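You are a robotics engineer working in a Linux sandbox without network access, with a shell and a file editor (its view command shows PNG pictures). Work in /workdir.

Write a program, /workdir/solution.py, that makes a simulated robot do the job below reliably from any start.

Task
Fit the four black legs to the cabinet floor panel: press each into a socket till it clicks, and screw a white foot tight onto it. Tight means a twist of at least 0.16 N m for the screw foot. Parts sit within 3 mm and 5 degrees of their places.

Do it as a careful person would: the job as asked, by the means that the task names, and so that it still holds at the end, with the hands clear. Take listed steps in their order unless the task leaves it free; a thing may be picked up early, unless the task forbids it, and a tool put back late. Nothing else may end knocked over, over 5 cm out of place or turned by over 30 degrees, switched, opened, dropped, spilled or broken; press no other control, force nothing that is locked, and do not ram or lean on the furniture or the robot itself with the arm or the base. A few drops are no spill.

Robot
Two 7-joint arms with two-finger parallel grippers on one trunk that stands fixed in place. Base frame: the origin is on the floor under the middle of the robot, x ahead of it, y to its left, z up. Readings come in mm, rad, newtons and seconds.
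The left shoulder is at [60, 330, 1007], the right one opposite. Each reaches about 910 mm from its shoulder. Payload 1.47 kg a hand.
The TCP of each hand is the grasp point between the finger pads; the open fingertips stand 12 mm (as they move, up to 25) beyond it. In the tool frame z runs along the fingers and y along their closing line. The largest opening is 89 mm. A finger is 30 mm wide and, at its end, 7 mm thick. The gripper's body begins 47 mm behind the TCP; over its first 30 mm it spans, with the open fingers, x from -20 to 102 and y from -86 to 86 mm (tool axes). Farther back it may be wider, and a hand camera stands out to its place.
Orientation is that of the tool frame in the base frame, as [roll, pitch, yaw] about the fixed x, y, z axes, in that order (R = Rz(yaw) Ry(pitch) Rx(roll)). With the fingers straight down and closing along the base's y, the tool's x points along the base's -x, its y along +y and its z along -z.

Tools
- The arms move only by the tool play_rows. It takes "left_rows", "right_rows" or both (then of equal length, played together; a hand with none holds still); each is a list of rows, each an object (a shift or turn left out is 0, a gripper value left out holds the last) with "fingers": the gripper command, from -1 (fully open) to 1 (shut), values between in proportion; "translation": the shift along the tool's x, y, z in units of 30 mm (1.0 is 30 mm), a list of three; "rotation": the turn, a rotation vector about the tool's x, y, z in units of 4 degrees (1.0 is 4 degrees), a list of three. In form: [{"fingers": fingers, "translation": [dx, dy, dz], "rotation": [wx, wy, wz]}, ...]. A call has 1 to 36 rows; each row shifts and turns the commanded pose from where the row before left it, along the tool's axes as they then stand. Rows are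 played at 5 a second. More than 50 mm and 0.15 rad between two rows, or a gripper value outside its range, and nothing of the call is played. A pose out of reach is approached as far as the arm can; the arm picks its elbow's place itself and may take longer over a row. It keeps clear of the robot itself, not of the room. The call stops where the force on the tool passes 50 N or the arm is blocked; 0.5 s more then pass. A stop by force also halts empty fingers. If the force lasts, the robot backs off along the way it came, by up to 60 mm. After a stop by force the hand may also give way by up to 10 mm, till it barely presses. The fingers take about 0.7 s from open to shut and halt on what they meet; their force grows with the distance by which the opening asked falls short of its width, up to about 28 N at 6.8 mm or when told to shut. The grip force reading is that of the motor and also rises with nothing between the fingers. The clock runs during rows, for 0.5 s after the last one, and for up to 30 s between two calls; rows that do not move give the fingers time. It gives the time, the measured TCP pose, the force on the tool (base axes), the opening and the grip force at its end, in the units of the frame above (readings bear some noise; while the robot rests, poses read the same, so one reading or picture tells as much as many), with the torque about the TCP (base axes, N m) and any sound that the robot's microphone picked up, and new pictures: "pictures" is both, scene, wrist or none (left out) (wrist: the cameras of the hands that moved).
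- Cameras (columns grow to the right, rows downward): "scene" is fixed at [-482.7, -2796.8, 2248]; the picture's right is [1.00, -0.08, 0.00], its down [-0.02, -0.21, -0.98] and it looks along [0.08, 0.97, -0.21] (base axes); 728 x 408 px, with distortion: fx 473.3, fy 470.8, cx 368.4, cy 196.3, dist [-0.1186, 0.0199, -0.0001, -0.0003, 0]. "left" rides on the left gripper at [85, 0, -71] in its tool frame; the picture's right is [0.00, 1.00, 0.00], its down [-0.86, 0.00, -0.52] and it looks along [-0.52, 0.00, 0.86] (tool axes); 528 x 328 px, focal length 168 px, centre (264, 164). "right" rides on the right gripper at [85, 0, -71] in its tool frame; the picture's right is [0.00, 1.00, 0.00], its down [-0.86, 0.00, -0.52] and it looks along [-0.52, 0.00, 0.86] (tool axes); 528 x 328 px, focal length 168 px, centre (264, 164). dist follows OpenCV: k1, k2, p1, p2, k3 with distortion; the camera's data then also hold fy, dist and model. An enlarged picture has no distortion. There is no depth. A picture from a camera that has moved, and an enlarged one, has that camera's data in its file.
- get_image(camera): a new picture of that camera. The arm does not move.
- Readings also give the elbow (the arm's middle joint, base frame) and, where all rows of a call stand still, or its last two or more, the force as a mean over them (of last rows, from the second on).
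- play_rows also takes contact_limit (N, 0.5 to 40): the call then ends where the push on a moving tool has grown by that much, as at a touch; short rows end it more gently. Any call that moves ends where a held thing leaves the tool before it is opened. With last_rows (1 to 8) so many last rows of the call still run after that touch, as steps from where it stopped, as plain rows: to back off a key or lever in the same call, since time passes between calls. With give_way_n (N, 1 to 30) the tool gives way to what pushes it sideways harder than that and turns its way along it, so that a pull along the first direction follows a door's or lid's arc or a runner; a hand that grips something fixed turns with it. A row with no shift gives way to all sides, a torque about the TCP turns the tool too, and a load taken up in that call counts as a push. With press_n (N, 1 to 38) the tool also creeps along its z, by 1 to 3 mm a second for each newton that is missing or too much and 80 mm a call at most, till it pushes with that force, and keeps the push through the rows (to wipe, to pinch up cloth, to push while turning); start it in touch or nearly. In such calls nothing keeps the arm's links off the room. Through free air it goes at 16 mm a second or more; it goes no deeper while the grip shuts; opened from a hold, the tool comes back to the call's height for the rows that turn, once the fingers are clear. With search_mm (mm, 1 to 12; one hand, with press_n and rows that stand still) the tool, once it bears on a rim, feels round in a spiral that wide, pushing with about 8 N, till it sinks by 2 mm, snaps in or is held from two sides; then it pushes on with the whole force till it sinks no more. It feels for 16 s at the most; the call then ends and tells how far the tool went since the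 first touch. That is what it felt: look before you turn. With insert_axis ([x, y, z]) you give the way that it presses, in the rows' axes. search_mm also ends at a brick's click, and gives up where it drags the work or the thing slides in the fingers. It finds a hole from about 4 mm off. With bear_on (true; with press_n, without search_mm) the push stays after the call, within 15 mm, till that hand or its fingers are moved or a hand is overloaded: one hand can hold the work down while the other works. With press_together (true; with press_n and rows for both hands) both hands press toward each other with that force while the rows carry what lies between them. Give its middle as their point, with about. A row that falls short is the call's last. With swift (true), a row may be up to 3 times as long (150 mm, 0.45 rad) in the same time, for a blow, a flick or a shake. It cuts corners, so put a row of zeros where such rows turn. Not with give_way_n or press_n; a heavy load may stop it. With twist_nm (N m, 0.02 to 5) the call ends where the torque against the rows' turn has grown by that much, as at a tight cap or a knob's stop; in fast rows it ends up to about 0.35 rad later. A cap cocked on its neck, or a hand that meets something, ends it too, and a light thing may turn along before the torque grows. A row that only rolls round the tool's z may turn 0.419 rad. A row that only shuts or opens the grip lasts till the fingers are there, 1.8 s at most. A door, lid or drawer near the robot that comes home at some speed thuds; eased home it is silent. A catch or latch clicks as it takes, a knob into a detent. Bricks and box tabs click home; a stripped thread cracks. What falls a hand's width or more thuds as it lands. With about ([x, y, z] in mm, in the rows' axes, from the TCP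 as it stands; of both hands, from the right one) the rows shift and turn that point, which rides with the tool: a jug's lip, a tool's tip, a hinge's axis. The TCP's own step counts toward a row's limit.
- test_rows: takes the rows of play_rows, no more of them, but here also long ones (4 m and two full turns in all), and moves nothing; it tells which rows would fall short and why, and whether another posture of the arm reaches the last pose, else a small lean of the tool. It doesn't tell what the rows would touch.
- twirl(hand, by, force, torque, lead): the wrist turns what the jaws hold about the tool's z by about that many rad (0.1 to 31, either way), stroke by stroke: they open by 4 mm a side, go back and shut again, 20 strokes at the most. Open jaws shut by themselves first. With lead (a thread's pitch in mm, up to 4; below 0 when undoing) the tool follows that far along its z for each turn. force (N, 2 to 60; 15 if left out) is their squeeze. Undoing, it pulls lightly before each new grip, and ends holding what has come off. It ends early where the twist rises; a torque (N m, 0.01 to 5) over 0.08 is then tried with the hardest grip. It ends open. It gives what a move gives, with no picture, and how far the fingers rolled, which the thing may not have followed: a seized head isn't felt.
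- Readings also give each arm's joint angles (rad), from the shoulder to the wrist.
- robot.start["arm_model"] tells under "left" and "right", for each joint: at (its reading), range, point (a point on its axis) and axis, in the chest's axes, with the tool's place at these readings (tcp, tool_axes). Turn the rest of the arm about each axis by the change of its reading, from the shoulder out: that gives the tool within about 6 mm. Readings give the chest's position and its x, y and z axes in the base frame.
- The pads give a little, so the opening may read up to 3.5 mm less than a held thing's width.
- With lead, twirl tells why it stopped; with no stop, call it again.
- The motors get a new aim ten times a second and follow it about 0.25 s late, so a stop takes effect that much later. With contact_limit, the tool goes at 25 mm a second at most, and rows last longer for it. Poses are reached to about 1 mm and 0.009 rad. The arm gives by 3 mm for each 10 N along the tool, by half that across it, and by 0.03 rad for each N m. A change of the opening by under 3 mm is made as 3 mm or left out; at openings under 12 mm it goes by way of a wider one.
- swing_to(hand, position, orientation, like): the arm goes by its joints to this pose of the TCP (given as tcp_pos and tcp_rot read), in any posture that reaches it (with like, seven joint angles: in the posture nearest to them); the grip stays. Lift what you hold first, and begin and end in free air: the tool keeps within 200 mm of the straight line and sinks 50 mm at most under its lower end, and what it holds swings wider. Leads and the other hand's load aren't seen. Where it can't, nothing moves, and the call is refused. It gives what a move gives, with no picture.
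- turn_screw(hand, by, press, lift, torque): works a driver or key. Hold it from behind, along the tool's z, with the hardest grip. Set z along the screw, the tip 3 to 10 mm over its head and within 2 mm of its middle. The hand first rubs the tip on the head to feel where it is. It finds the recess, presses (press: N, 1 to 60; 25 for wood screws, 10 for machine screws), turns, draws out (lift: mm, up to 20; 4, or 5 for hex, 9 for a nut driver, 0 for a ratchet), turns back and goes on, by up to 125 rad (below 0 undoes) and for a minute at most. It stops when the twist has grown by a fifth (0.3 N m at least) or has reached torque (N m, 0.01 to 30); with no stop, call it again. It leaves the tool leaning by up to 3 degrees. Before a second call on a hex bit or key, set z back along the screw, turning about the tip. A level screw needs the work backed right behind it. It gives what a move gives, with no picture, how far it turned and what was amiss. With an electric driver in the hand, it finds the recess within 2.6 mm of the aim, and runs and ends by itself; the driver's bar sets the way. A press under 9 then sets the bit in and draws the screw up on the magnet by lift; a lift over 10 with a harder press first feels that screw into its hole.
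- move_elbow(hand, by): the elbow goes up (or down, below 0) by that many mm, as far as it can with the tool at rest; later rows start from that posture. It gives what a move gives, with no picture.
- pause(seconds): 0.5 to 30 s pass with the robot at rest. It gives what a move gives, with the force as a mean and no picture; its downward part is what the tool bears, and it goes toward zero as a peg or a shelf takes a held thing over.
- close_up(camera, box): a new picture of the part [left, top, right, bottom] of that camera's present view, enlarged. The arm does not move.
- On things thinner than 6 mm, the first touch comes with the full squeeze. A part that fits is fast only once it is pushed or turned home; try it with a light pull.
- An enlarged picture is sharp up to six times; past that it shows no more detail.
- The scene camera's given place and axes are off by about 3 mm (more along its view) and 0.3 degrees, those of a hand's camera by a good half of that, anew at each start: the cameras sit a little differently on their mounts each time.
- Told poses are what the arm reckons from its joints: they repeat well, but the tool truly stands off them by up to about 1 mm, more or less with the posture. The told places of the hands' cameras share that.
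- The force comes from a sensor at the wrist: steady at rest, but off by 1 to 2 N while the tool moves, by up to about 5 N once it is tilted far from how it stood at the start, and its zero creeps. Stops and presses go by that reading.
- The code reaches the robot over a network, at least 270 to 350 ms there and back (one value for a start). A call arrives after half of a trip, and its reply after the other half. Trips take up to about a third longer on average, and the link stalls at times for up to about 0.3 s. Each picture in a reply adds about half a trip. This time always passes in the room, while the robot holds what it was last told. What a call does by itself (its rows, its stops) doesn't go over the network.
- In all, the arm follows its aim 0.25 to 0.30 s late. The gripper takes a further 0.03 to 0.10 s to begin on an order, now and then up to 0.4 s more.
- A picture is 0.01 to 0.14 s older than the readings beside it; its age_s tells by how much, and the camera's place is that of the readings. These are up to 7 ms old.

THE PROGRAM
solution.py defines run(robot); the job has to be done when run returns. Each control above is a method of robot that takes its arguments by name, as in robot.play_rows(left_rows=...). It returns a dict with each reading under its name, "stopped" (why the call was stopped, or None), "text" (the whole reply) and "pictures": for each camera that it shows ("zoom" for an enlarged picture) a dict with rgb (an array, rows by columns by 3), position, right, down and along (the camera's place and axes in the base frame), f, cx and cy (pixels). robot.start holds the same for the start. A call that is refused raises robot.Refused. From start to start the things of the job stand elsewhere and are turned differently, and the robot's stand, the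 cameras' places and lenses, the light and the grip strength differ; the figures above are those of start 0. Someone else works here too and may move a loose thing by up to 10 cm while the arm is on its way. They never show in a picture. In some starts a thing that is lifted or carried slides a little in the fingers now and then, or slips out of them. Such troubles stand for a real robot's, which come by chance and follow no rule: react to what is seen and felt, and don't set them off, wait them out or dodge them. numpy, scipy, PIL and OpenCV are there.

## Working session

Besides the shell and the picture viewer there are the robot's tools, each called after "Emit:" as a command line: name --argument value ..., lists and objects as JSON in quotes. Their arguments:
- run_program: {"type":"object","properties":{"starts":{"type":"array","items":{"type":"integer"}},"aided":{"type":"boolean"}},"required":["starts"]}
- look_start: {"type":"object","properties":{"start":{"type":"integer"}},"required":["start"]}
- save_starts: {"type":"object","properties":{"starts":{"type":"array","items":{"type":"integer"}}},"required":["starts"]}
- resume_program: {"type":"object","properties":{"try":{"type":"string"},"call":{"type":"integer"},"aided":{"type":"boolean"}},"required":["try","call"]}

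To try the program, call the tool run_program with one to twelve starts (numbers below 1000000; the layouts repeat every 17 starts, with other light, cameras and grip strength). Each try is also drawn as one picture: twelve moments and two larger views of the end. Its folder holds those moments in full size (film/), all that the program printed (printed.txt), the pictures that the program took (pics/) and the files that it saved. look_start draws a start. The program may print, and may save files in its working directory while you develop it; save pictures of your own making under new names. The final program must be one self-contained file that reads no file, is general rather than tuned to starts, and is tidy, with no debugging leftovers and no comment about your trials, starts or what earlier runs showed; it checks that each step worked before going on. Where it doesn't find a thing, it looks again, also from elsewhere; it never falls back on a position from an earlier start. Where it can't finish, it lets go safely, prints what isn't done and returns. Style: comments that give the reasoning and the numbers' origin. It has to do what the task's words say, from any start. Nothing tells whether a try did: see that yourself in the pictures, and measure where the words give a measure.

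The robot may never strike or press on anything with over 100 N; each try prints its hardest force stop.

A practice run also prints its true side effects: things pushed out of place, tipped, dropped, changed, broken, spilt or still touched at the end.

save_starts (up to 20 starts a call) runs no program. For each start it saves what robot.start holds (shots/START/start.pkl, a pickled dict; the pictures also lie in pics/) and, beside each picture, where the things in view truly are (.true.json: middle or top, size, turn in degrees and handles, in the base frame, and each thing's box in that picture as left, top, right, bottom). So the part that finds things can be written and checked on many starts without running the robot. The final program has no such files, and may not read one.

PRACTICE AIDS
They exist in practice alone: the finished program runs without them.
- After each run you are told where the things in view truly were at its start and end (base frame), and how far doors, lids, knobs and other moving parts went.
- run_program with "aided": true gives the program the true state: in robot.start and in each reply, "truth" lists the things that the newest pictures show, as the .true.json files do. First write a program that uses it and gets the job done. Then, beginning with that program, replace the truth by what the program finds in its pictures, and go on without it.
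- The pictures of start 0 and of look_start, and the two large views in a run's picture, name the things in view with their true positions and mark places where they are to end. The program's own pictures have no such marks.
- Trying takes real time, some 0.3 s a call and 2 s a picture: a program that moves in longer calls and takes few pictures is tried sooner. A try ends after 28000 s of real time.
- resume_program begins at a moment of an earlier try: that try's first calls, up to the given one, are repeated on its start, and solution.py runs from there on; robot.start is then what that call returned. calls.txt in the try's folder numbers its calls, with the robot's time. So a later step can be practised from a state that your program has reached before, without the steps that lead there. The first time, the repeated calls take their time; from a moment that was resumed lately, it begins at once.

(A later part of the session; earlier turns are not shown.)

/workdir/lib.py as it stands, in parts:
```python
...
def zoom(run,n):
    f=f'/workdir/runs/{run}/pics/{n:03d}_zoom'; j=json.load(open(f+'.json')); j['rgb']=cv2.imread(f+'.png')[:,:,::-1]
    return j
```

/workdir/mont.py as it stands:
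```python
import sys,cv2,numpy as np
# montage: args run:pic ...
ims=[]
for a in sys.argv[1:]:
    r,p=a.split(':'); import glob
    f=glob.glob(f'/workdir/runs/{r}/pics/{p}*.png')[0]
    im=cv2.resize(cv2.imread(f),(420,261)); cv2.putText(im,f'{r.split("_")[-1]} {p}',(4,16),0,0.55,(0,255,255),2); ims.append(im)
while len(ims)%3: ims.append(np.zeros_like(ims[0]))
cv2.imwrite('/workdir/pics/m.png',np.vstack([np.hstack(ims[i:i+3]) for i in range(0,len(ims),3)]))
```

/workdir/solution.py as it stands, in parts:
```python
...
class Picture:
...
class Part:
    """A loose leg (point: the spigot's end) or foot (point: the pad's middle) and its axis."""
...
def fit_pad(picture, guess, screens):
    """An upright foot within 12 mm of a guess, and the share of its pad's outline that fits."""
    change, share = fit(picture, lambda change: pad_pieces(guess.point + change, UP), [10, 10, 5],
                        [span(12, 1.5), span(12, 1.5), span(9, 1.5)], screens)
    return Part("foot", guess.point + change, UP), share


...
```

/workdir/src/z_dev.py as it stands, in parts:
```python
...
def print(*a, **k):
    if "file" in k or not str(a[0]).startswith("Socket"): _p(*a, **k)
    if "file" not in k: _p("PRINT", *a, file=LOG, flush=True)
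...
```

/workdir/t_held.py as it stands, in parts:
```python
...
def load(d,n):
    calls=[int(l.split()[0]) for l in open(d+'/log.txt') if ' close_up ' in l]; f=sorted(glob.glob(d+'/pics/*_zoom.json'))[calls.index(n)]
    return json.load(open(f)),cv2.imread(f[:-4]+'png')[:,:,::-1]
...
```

Emit:
run_program --starts '[128,129,130,131,132,133,134,135]'

```text
start 128: the program ran to its end; ended at 1218 s after 514 calls; force stops 0; side effects: none; picture: runs/048_start128/film.png
truly, at the start (base frame, mm): cabinet leg middle [723.0, 267.0, 757.0], turned 31.0 degrees; cabinet leg middle [601.0, 352.0, 757.0], turned 119.0 degrees; cabinet leg middle [387.0, 183.0, 757.0], turned 20.0 degrees; cabinet leg middle [798.0, 413.0, 757.0], turned -71.0 degrees; screw foot middle [617.0, -178.0, 756.0], turned 174.0 degrees; screw foot middle [734.0, -182.0, 756.0], turned 113.0 degrees; screw foot middle [658.0, -250.0, 756.0], turned -78.0 degrees; screw foot middle [428.0, -161.0, 756.0], turned 169.0 degrees; cabinet floor panel middle [645.0, 65.0, 759.0], turned -90.0 degrees; blue pipe stub middle [580.0, 445.0, 780.0], turned -90.0 degrees; red pipe stub middle [630.0, 445.0, 780.0], turned -90.0 degrees; blue pipe stub middle [580.0, 495.0, 780.0], turned -90.0 degrees; red pipe stub middle [630.0, 495.0, 780.0], turned -90.0 degrees; pipe block middle [605.0, 495.0, 752.0], turned -90.0 degrees
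truly, at the end (base frame, mm): cabinet leg middle [710.0, -45.0, 809.0], turned 127.0 degrees; cabinet leg middle [586.0, -45.0, 809.0], turned 43.0 degrees; cabinet leg middle [711.0, 175.0, 809.0], turned 144.0 degrees; cabinet leg middle [587.0, 175.0, 809.0], turned 12.0 degrees; screw foot middle [587.0, 175.0, 855.0], turned 68.0 degrees; screw foot middle [710.0, -45.0, 855.0], turned 64.0 degrees; screw foot middle [586.0, -45.0, 855.0], turned -108.0 degrees; screw foot middle [711.0, 175.0, 855.0], turned -169.0 degrees; blue pipe stub middle [580.0, 545.0, 780.0], turned -90.0 degrees; blue pipe stub middle [580.0, 495.0, 780.0], turned -90.0 degrees; blue pipe stub middle [580.0, 445.0, 780.0], turned -90.0 degrees; red pipe stub middle [630.0, 545.0, 780.0], turned -90.0 degrees; red pipe stub middle [630.0, 495.0, 780.0], turned -90.0 degrees; red pipe stub middle [630.0, 445.0, 780.0], turned -90.0 degrees; pipe block middle [605.0, 495.0, 752.0], turned -90.0 degrees
Done: four legs have clicked, and four feet are tight.

start 129: the program ran to its end; ended at 1323 s after 569 calls; force stops 0; side effects: none; picture: runs/048_start129/film.png
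truly, at the start (base frame, mm): cabinet leg middle [541.0, 192.0, 757.0], turned 34.0 degrees; cabinet leg middle [780.0, 119.0, 757.0], turned 8.0 degrees; cabinet leg middle [650.0, 175.0, 757.0], turned 23.0 degrees; cabinet leg middle [815.0, 254.0, 757.0], turned 145.0 degrees; screw foot middle [404.0, -327.0, 756.0], turned 57.0 degrees; screw foot middle [601.0, -394.0, 756.0], turned 34.0 degrees; screw foot middle [581.0, -290.0, 756.0], turned 12.0 degrees; screw foot middle [496.0, -285.0, 756.0], turned -64.0 degrees; cabinet floor panel middle [645.0, -85.0, 759.0], turned -90.0 degrees; blue pipe stub middle [580.0, 395.0, 780.0], turned -90.0 degrees; red pipe stub middle [630.0, 395.0, 780.0], turned -90.0 degrees; cabinet leg leaflet middle [897.0, -161.0, 873.0], turned -80.0 degrees; blue pipe stub middle [580.0, 345.0, 780.0], turned -90.0 degrees; red pipe stub middle [630.0, 345.0, 780.0], turned -90.0 degrees; pipe block middle [605.0, 345.0, 752.0], turned -90.0 degrees; cold header bar middle [760.0, 460.0, 765.0], turned -90.0 degrees
truly, at the end (base frame, mm): cabinet leg middle [704.0, 23.0, 809.0], turned -68.0 degrees; cabinet leg middle [580.0, 22.0, 809.0], turned 23.0 degrees; cabinet leg middle [705.0, -197.0, 809.0], turned 65.0 degrees; cabinet leg middle [581.0, -198.0, 809.0], turned 38.0 degrees; screw foot middle [704.0, 23.0, 855.0], turned 75.0 degrees; screw foot middle [705.0, -197.0, 855.0], turned -16.0 degrees; screw foot middle [581.0, -198.0, 855.0], turned -51.0 degrees; screw foot middle [580.0, 22.0, 855.0], turned -58.0 degrees; pipe block middle [605.0, 345.0, 752.0], turned -90.0 degrees
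Socket 2: the right arm was stopped near [542. 147. 813.]: stopped in row 8 (right hand): the held thing left the tool; the commanded pose is now the measured one; looking again.
Done: four legs have clicked, and four feet are tight.

start 130: the program ran to its end; ended at 1285 s after 530 calls; force stops 0; side effects: none; picture: runs/048_start130/film.png
truly, at the start (base frame, mm): cabinet leg middle [444.0, 107.0, 757.0], turned -171.0 degrees; cabinet leg middle [439.0, 322.0, 757.0], turned -28.0 degrees; cabinet leg middle [624.0, 200.0, 757.0], turned 35.0 degrees; cabinet leg middle [498.0, 197.0, 757.0], turned 129.0 degrees; screw foot middle [751.0, -228.0, 756.0], turned 90.0 degrees; screw foot middle [659.0, -278.0, 756.0], turned 87.0 degrees; screw foot middle [558.0, -259.0, 756.0], turned 125.0 degrees; screw foot middle [837.0, -288.0, 756.0], turned -84.0 degrees; blue pipe stub middle [580.0, 345.0, 780.0], turned -90.0 degrees; cabinet floor panel middle [645.0, -35.0, 759.0], turned -90.0 degrees; red pipe stub middle [630.0, 345.0, 780.0], turned -90.0 degrees; blue pipe stub middle [580.0, 395.0, 780.0], turned -90.0 degrees; red pipe stub middle [630.0, 395.0, 780.0], turned -90.0 degrees; pipe block middle [605.0, 395.0, 752.0], turned -90.0 degrees; blue pipe stub middle [580.0, 445.0, 780.0], turned -90.0 degrees; red pipe stub middle [630.0, 445.0, 780.0], turned -90.0 degrees
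truly, at the end (base frame, mm): cabinet leg middle [707.0, -145.0, 809.0], turned -131.0 degrees; cabinet leg middle [583.0, 75.0, 809.0], turned 37.0 degrees; cabinet leg middle [583.0, -145.0, 809.0], turned 153.0 degrees; screw foot middle [583.0, 75.0, 855.0], turned 32.0 degrees; screw foot middle [583.0, -145.0, 855.0], turned 33.0 degrees; screw foot middle [707.0, -145.0, 855.0], turned 88.0 degrees
Socket 3: the leg is no longer at [439. 323. 757.]; looking again.
Done: four legs have clicked, and four feet are tight.

start 131: the program ran to its end; ended at 1177 s after 482 calls; force stops 0; side effects: none; picture: runs/048_start131/film.png
truly, at the start (base frame, mm): cabinet leg middle [539.0, 258.0, 757.0], turned -59.0 degrees; cabinet leg middle [825.0, 217.0, 757.0], turned -141.0 degrees; cabinet leg middle [638.0, 222.0, 757.0], turned -121.0 degrees; cabinet leg middle [407.0, 75.0, 757.0], turned -66.0 degrees; screw foot middle [568.0, -239.0, 756.0], turned -136.0 degrees; screw foot middle [437.0, -118.0, 756.0], turned 97.0 degrees; screw foot middle [695.0, -243.0, 756.0], turned -107.0 degrees; screw foot middle [724.0, -324.0, 756.0], turned 52.0 degrees; blue pipe stub middle [580.0, 345.0, 780.0], turned -90.0 degrees; red pipe stub middle [630.0, 345.0, 780.0], turned -90.0 degrees; blue pipe stub middle [580.0, 395.0, 780.0], turned -90.0 degrees; red pipe stub middle [630.0, 395.0, 780.0], turned -90.0 degrees; pipe block middle [605.0, 395.0, 752.0], turned -90.0 degrees; blue pipe stub middle [580.0, 445.0, 780.0], turned -90.0 degrees; cabinet floor panel middle [645.0, -35.0, 759.0], turned -90.0 degrees; red pipe stub middle [630.0, 445.0, 780.0], turned -90.0 degrees
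truly, at the end (base frame, mm): cabinet leg middle [582.0, 73.0, 809.0], turned 61.0 degrees; cabinet leg middle [706.0, -148.0, 809.0], turned 42.0 degrees; cabinet leg middle [706.0, 72.0, 809.0], turned 36.0 degrees; cabinet leg middle [582.0, -147.0, 809.0], turned 61.0 degrees; screw foot middle [582.0, -147.0, 855.0], turned 180.0 degrees; screw foot middle [706.0, 72.0, 855.0], turned 68.0 degrees; screw foot middle [582.0, 73.0, 855.0], turned -135.0 degrees; screw foot middle [706.0, -148.0, 855.0], turned 4.0 degrees; blue pipe stub middle [580.0, 445.0, 780.0], turned -90.0 degrees; blue pipe stub middle [580.0, 395.0, 780.0], turned -90.0 degrees; red pipe stub middle [630.0, 445.0, 780.0], turned -90.0 degrees; blue pipe stub middle [580.0, 345.0, 780.0], turned -90.0 degrees; red pipe stub middle [630.0, 395.0, 780.0], turned -90.0 degrees; pipe block middle [605.0, 395.0, 752.0], turned -90.0 degrees; red pipe stub middle [630.0, 345.0, 780.0], turned -90.0 degrees
Done: four legs have clicked, and four feet are tight.

start 132: the program ran to its end; ended at 1194 s after 510 calls; force stops 0; side effects: none; picture: runs/048_start132/film.png
truly, at the start (base frame, mm): cabinet leg middle [561.0, 289.0, 757.0], turned -91.0 degrees; cabinet leg middle [774.0, 331.0, 757.0], turned 128.0 degrees; cabinet leg middle [492.0, 150.0, 757.0], turned 86.0 degrees; cabinet leg middle [661.0, 316.0, 757.0], turned 72.0 degrees; screw foot middle [735.0, -128.0, 756.0], turned 178.0 degrees; screw foot middle [395.0, -79.0, 756.0], turned 119.0 degrees; screw foot middle [600.0, -198.0, 756.0], turned 13.0 degrees; screw foot middle [488.0, -179.0, 756.0], turned -163.0 degrees; blue pipe stub middle [580.0, 445.0, 780.0], turned -90.0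 degrees; red pipe stub middle [630.0, 445.0, 780.0], turned -90.0 degrees; blue pipe stub middle [580.0, 495.0, 780.0], turned -90.0 degrees; red pipe stub middle [630.0, 495.0, 780.0], turned -90.0 degrees; pipe block middle [605.0, 495.0, 752.0], turned -90.0 degrees; blue pipe stub middle [580.0, 545.0, 780.0], turned -90.0 degrees; cabinet floor panel middle [645.0, 65.0, 759.0], turned -90.0 degrees; pressure gauge middle [700.0, 455.0, 757.0], turned -90.0 degrees
truly, at the end (base frame, mm): cabinet leg middle [707.0, 175.0, 809.0], turned 127.0 degrees; cabinet leg middle [583.0, -45.0, 809.0], turned 108.0 degrees; cabinet leg middle [707.0, -45.0, 809.0], turned 149.0 degrees; cabinet leg middle [583.0, 175.0, 809.0], turned 55.0 degrees; screw foot middle [583.0, 175.0, 855.0], turned 99.0 degrees; screw foot middle [583.0, -45.0, 855.0], turned 4.0 degrees; screw foot middle [707.0, 175.0, 855.0], turned -150.0 degrees; blue pipe stub middle [580.0, 545.0, 780.0], turned -90.0 degrees; blue pipe stub middle [580.0, 495.0, 780.0], turned -90.0 degrees; blue pipe stub middle [580.0, 445.0, 780.0], turned -90.0 degrees; red pipe stub middle [630.0, 545.0, 780.0], turned -90.0 degrees; red pipe stub middle [630.0, 495.0, 780.0], turned -90.0 degrees; red pipe stub middle [630.0, 445.0, 780.0], turned -90.0 degrees; pipe block middle [605.0, 495.0, 752.0], turned -90.0 degrees
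Done: four legs have clicked, and four feet are tight.

start 133: the program ran to its end; ended at 1250 s after 524 calls; force stops 0; side effects: none; picture: runs/048_start133/film.png
truly, at the start (base frame, mm): cabinet leg middle [777.0, 201.0, 757.0], turned 51.0 degrees; cabinet leg middle [656.0, 122.0, 757.0], turned 137.0 degrees; cabinet leg middle [737.0, 99.0, 757.0], turned -15.0 degrees; cabinet leg middle [486.0, 118.0, 757.0], turned -98.0 degrees; screw foot middle [476.0, -215.0, 756.0], turned 20.0 degrees; screw foot middle [625.0, -322.0, 756.0], turned -111.0 degrees; screw foot middle [709.0, -359.0, 756.0], turned 64.0 degrees; screw foot middle [502.0, -378.0, 756.0], turned -60.0 degrees; blue pipe stub middle [580.0, 295.0, 780.0], turned -90.0 degrees; red pipe stub middle [630.0, 295.0, 780.0], turned -90.0 degrees; blue pipe stub middle [580.0, 345.0, 780.0], turned -90.0 degrees; red pipe stub middle [630.0, 345.0, 780.0], turned -90.0 degrees; pipe block middle [605.0, 345.0, 752.0], turned -90.0 degrees; blue pipe stub middle [580.0, 395.0, 780.0], turned -90.0 degrees; red pipe stub middle [630.0, 395.0, 780.0], turned -90.0 degrees; pressure gauge middle [700.0, 305.0, 757.0], turned -90.0 degrees
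truly, at the end (base frame, mm): cabinet leg middle [585.0, -194.0, 809.0], turned 35.0 degrees; cabinet leg middle [585.0, 26.0, 809.0], turned 25.0 degrees; cabinet leg middle [709.0, -195.0, 809.0], turned 62.0 degrees; screw foot middle [709.0, -195.0, 855.0], turned -137.0 degrees; screw foot middle [585.0, -194.0, 855.0], turned 70.0 degrees; screw foot middle [585.0, 26.0, 855.0], turned -66.0 degrees; blue pipe stub middle [580.0, 395.0, 780.0], turned -90.0 degrees; blue pipe stub middle [580.0, 345.0, 780.0], turned -90.0 degrees; red pipe stub middle [630.0, 395.0, 780.0], turned -90.0 degrees; blue pipe stub middle [580.0, 295.0, 780.0], turned -90.0 degrees; red pipe stub middle [630.0, 345.0, 780.0], turned -90.0 degrees; pipe block middle [605.0, 345.0, 752.0], turned -90.0 degrees; red pipe stub middle [630.0, 295.0, 780.0], turned -90.0 degrees
Socket 4: no loose leg is to be seen within reach; looking again.
Done: four legs have clicked, and four feet are tight.

start 134: the program ran to its end; ended at 1173 s after 486 calls; force stops 0; side effects: none; picture: runs/048_start134/film.png
truly, at the start (base frame, mm): cabinet leg middle [371.0, 92.0, 757.0], turned -132.0 degrees; cabinet leg middle [840.0, 244.0, 757.0], turned 158.0 degrees; cabinet leg middle [547.0, 247.0, 757.0], turned -1.0 degrees; cabinet leg middle [662.0, 200.0, 757.0], turned 77.0 degrees; screw foot middle [605.0, -232.0, 756.0], turned 101.0 degrees; screw foot middle [494.0, -243.0, 756.0], turned -47.0 degrees; screw foot middle [694.0, -253.0, 756.0], turned 101.0 degrees; screw foot middle [772.0, -321.0, 756.0], turned -26.0 degrees; cabinet floor panel middle [645.0, -35.0, 759.0], turned -90.0 degrees; blue pipe stub middle [580.0, 345.0, 780.0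], turned -90.0 degrees
truly, at the end (base frame, mm): cabinet leg middle [704.0, -146.0, 809.0], turned 56.0 degrees; cabinet leg middle [580.0, -146.0, 809.0], turned 45.0 degrees; cabinet leg middle [581.0, 74.0, 809.0], turned 30.0 degrees; cabinet leg middle [705.0, 74.0, 809.0], turned -1.0 degrees; screw foot middle [580.0, -146.0, 855.0], turned 48.0 degrees; screw foot middle [705.0, 74.0, 855.0], turned -64.0 degrees; screw foot middle [704.0, -146.0, 855.0], turned 40.0 degrees; screw foot middle [581.0, 74.0, 855.0], turned -21.0 degrees; blue pipe stub middle [580.0, 445.0, 780.0], turned -90.0 degrees; blue pipe stub middle [580.0, 395.0, 780.0], turned -90.0 degrees; red pipe stub middle [630.0, 445.0, 780.0], turned -90.0 degrees; blue pipe stub middle [580.0, 345.0, 780.0], turned -90.0 degrees; red pipe stub middle [630.0, 395.0, 780.0], turned -90.0 degrees; pipe block middle [605.0, 395.0, 752.0], turned -90.0 degrees; red pipe stub middle [630.0, 345.0, 780.0], turned -90.0 degrees
Done: four legs have clicked, and four feet are tight.

start 135: the program ran to its end; ended at 1157 s after 480 calls; force stops 0; side effects: none; picture: runs/048_start135/film.png
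truly, at the start (base frame, mm): cabinet leg middle [512.0, 189.0, 757.0], turned -169.0 degrees; cabinet leg middle [655.0, 232.0, 757.0], turned -71.0 degrees; cabinet leg middle [518.0, 327.0, 757.0], turned -112.0 degrees; cabinet leg middle [818.0, 273.0, 757.0], turned -128.0 degrees; screw foot middle [600.0, -197.0, 756.0], turned 3.0 degrees; screw foot middle [683.0, -233.0, 756.0], turned -5.0 degrees; screw foot middle [778.0, -222.0, 756.0], turned -69.0 degrees; screw foot middle [519.0, -275.0, 756.0], turned -148.0 degrees; blue pipe stub middle [630.0, 395.0, 780.0], turned -90.0 degrees; blue pipe stub middle [630.0, 445.0, 780.0], turned -90.0 degrees; red pipe stub middle [680.0, 395.0, 780.0], turned -90.0 degrees; red pipe stub middle [680.0, 445.0, 780.0], turned -90.0 degrees; blue pipe stub middle [630.0, 495.0, 780.0], turned -90.0 degrees; pipe block middle [655.0, 445.0, 752.0], turned -90.0 degrees; red pipe stub middle [680.0, 495.0, 780.0], turned -90.0 degrees; cabinet floor panel middle [695.0, 15.0, 759.0], turned -90.0 degrees
truly, at the end (base frame, mm): cabinet leg middle [755.0, -93.0, 809.0], turned -123.0 degrees; cabinet leg middle [631.0, -93.0, 809.0], turned 23.0 degrees; cabinet leg middle [755.0, 127.0, 809.0], turned 52.0 degrees; cabinet leg middle [631.0, 127.0, 809.0], turned 19.0 degrees; screw foot middle [631.0, 127.0, 855.0], turned 29.0 degrees; screw foot middle [631.0, -93.0, 855.0], turned -60.0 degrees; screw foot middle [755.0, -93.0, 855.0], turned -92.0 degrees; screw foot middle [755.0, 127.0, 855.0], turned -150.0 degrees; blue pipe stub middle [630.0, 495.0, 780.0], turned -90.0 degrees; blue pipe stub middle [630.0, 445.0, 780.0], turned -90.0 degrees; blue pipe stub middle [630.0, 395.0, 780.0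], turned -90.0 degrees; pipe block middle [655.0, 445.0, 752.0], turned -90.0 degrees
Done: four legs have clicked, and four feet are tight.
```

```bash
cd /workdir; md5sum solution.py runs/048_start135/solution.py; cat > tops.py <<'EOF'
import glob,json,re,sys,numpy as np,cv2,solution as S
def pic(f):
    j=json.load(open(f[:-4]+'.json')); g=lambda *k:[j[x] for x in k if x in j][0]
    cx,cy=(j['cx'],j['cy']) if 'cx' in j else g('centre','center')
    return S.Picture(dict(rgb=cv2.imread(f)[:,:,::-1],position=g('position','pos'),right=j['right'],down=j['down'],along=g('along','looks_along'),f=g('f','focal','focal_px'),cx=cx,cy=cy))
for r in sys.argv[1:]:
    fs=sorted(glob.glob(f'runs/{r}/pics/*zoom.png')); n=[int(f.split('/')[-1][:3]) for f in fs]
    out=[]
    for f in [f for f,a,b in zip(fs[1:],n,n[1:]) if b-a>=44][-4:]:
        p=pic(f); h,w=p.rgb.shape[:2]; d=p.axes@np.r_[(np.array([w/2,h/2])-p.centre)/p.f,1]
        foot,share=S.fit_pad(p,S.Part('foot',p.origin+d*(874-p.origin[2])/d[2],S.UP),[])
        out.append(f"{f.split('/')[-1][:3]}: {np.round(foot.point,1).tolist()} {share:.2f}")
    print(r,' | '.join(out))
EOF
python tops.py 047_start120 047_start124 048_start130 048_start132 048_start133
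for r in 047_start123 047_start125 047_start127 048_start129 048_start130 048_start133; do echo $r $(ls runs/$r/pics | grep png | sed 's/.png//' | awk '/_right/&&p~/zoom/{print p} {p=$0}'); done; ls runs/048_start133/pics | grep png | sed 's/.png//' | sed -n 12,56p | tr '\n' ' '
```

```text
2c254880cce1349bb4c5765e769bc674  solution.py
2c254880cce1349bb4c5765e769bc674  runs/048_start135/solution.py
047_start120 333: [706.7, -144.0, 873.9] 1.00 | 405: [708.1, 73.7, 873.5] 1.00 | 475: [582.5, -144.4, 874.1] 1.00 | 545: [584.4, 73.8, 873.5] 1.00
047_start124 301: [707.3, -142.8, 872.1] 1.00 | 372: [706.5, 77.5, 872.0] 1.00 | 444: [583.5, -141.3, 872.0] 1.00 | 513: [582.1, 78.5, 872.1] 1.00
048_start130 377: [707.3, -142.8, 873.8] 1.00 | 449: [707.4, 76.6, 871.4] 1.00 | 518: [583.3, -142.5, 873.5] 1.00 | 588: [582.2, 77.1, 871.5] 1.00
048_start132 351: [707.3, -42.5, 872.6] 1.00 | 428: [707.5, 176.6, 873.8] 1.00 | 498: [583.1, -42.7, 872.5] 1.00 | 567: [584.5, 176.6, 873.5] 1.00
048_start133 357: [708.8, -193.3, 870.6] 1.00 | 428: [710.7, 26.0, 874.2] 1.00 | 499: [585.6, -191.5, 870.8] 1.00 | 581: [587.6, 26.9, 873.9] 1.00
047_start123 067_zoom
047_start125 071_zoom
047_start127 201_zoom
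048_start129 145_zoom
048_start130 161_zoom
048_start133 180_zoom
029_zoom 032_zoom 036_zoom 039_zoom 041_zoom 044_zoom 046_zoom 049_zoom 052_zoom 056_zoom 058_zoom 061_zoom 064_zoom 069_zoom 079_zoom 080_zoom 092_zoom 109_zoom 119_zoom 120_zoom 129_zoom 145_zoom 161_zoom 168_zoom 170_zoom 180_zoom 196_right 198_right 200_right 203_right 205_right 207_right 210_left 212_left 215_left 217_left 219_left 221_left 223_zoom 224_zoom 227_zoom 230_zoom 232_zoom 234_zoom 236_zoom 
```

```bash
cd /workdir; python mont.py 047_start123:067 047_start125:071 047_start127:201 048_start130:161 048_start133:041 048_start133:044 048_start133:046 048_start133:049 048_start133:052 048_start133:227 048_start133:017 048_start133:022
```

```text
(no output)
```

View /workdir/pics/m.png

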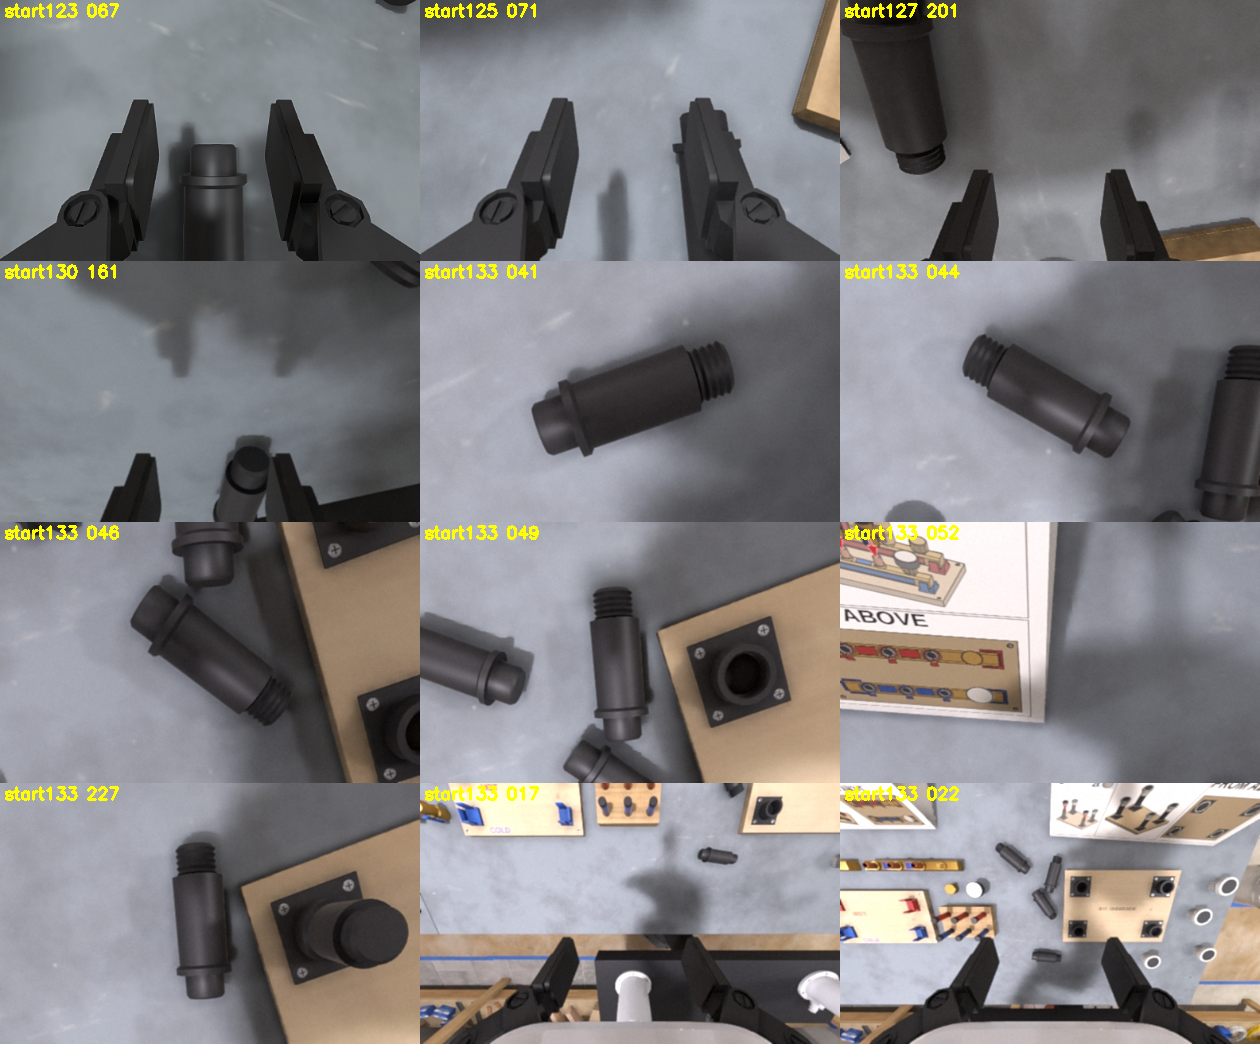

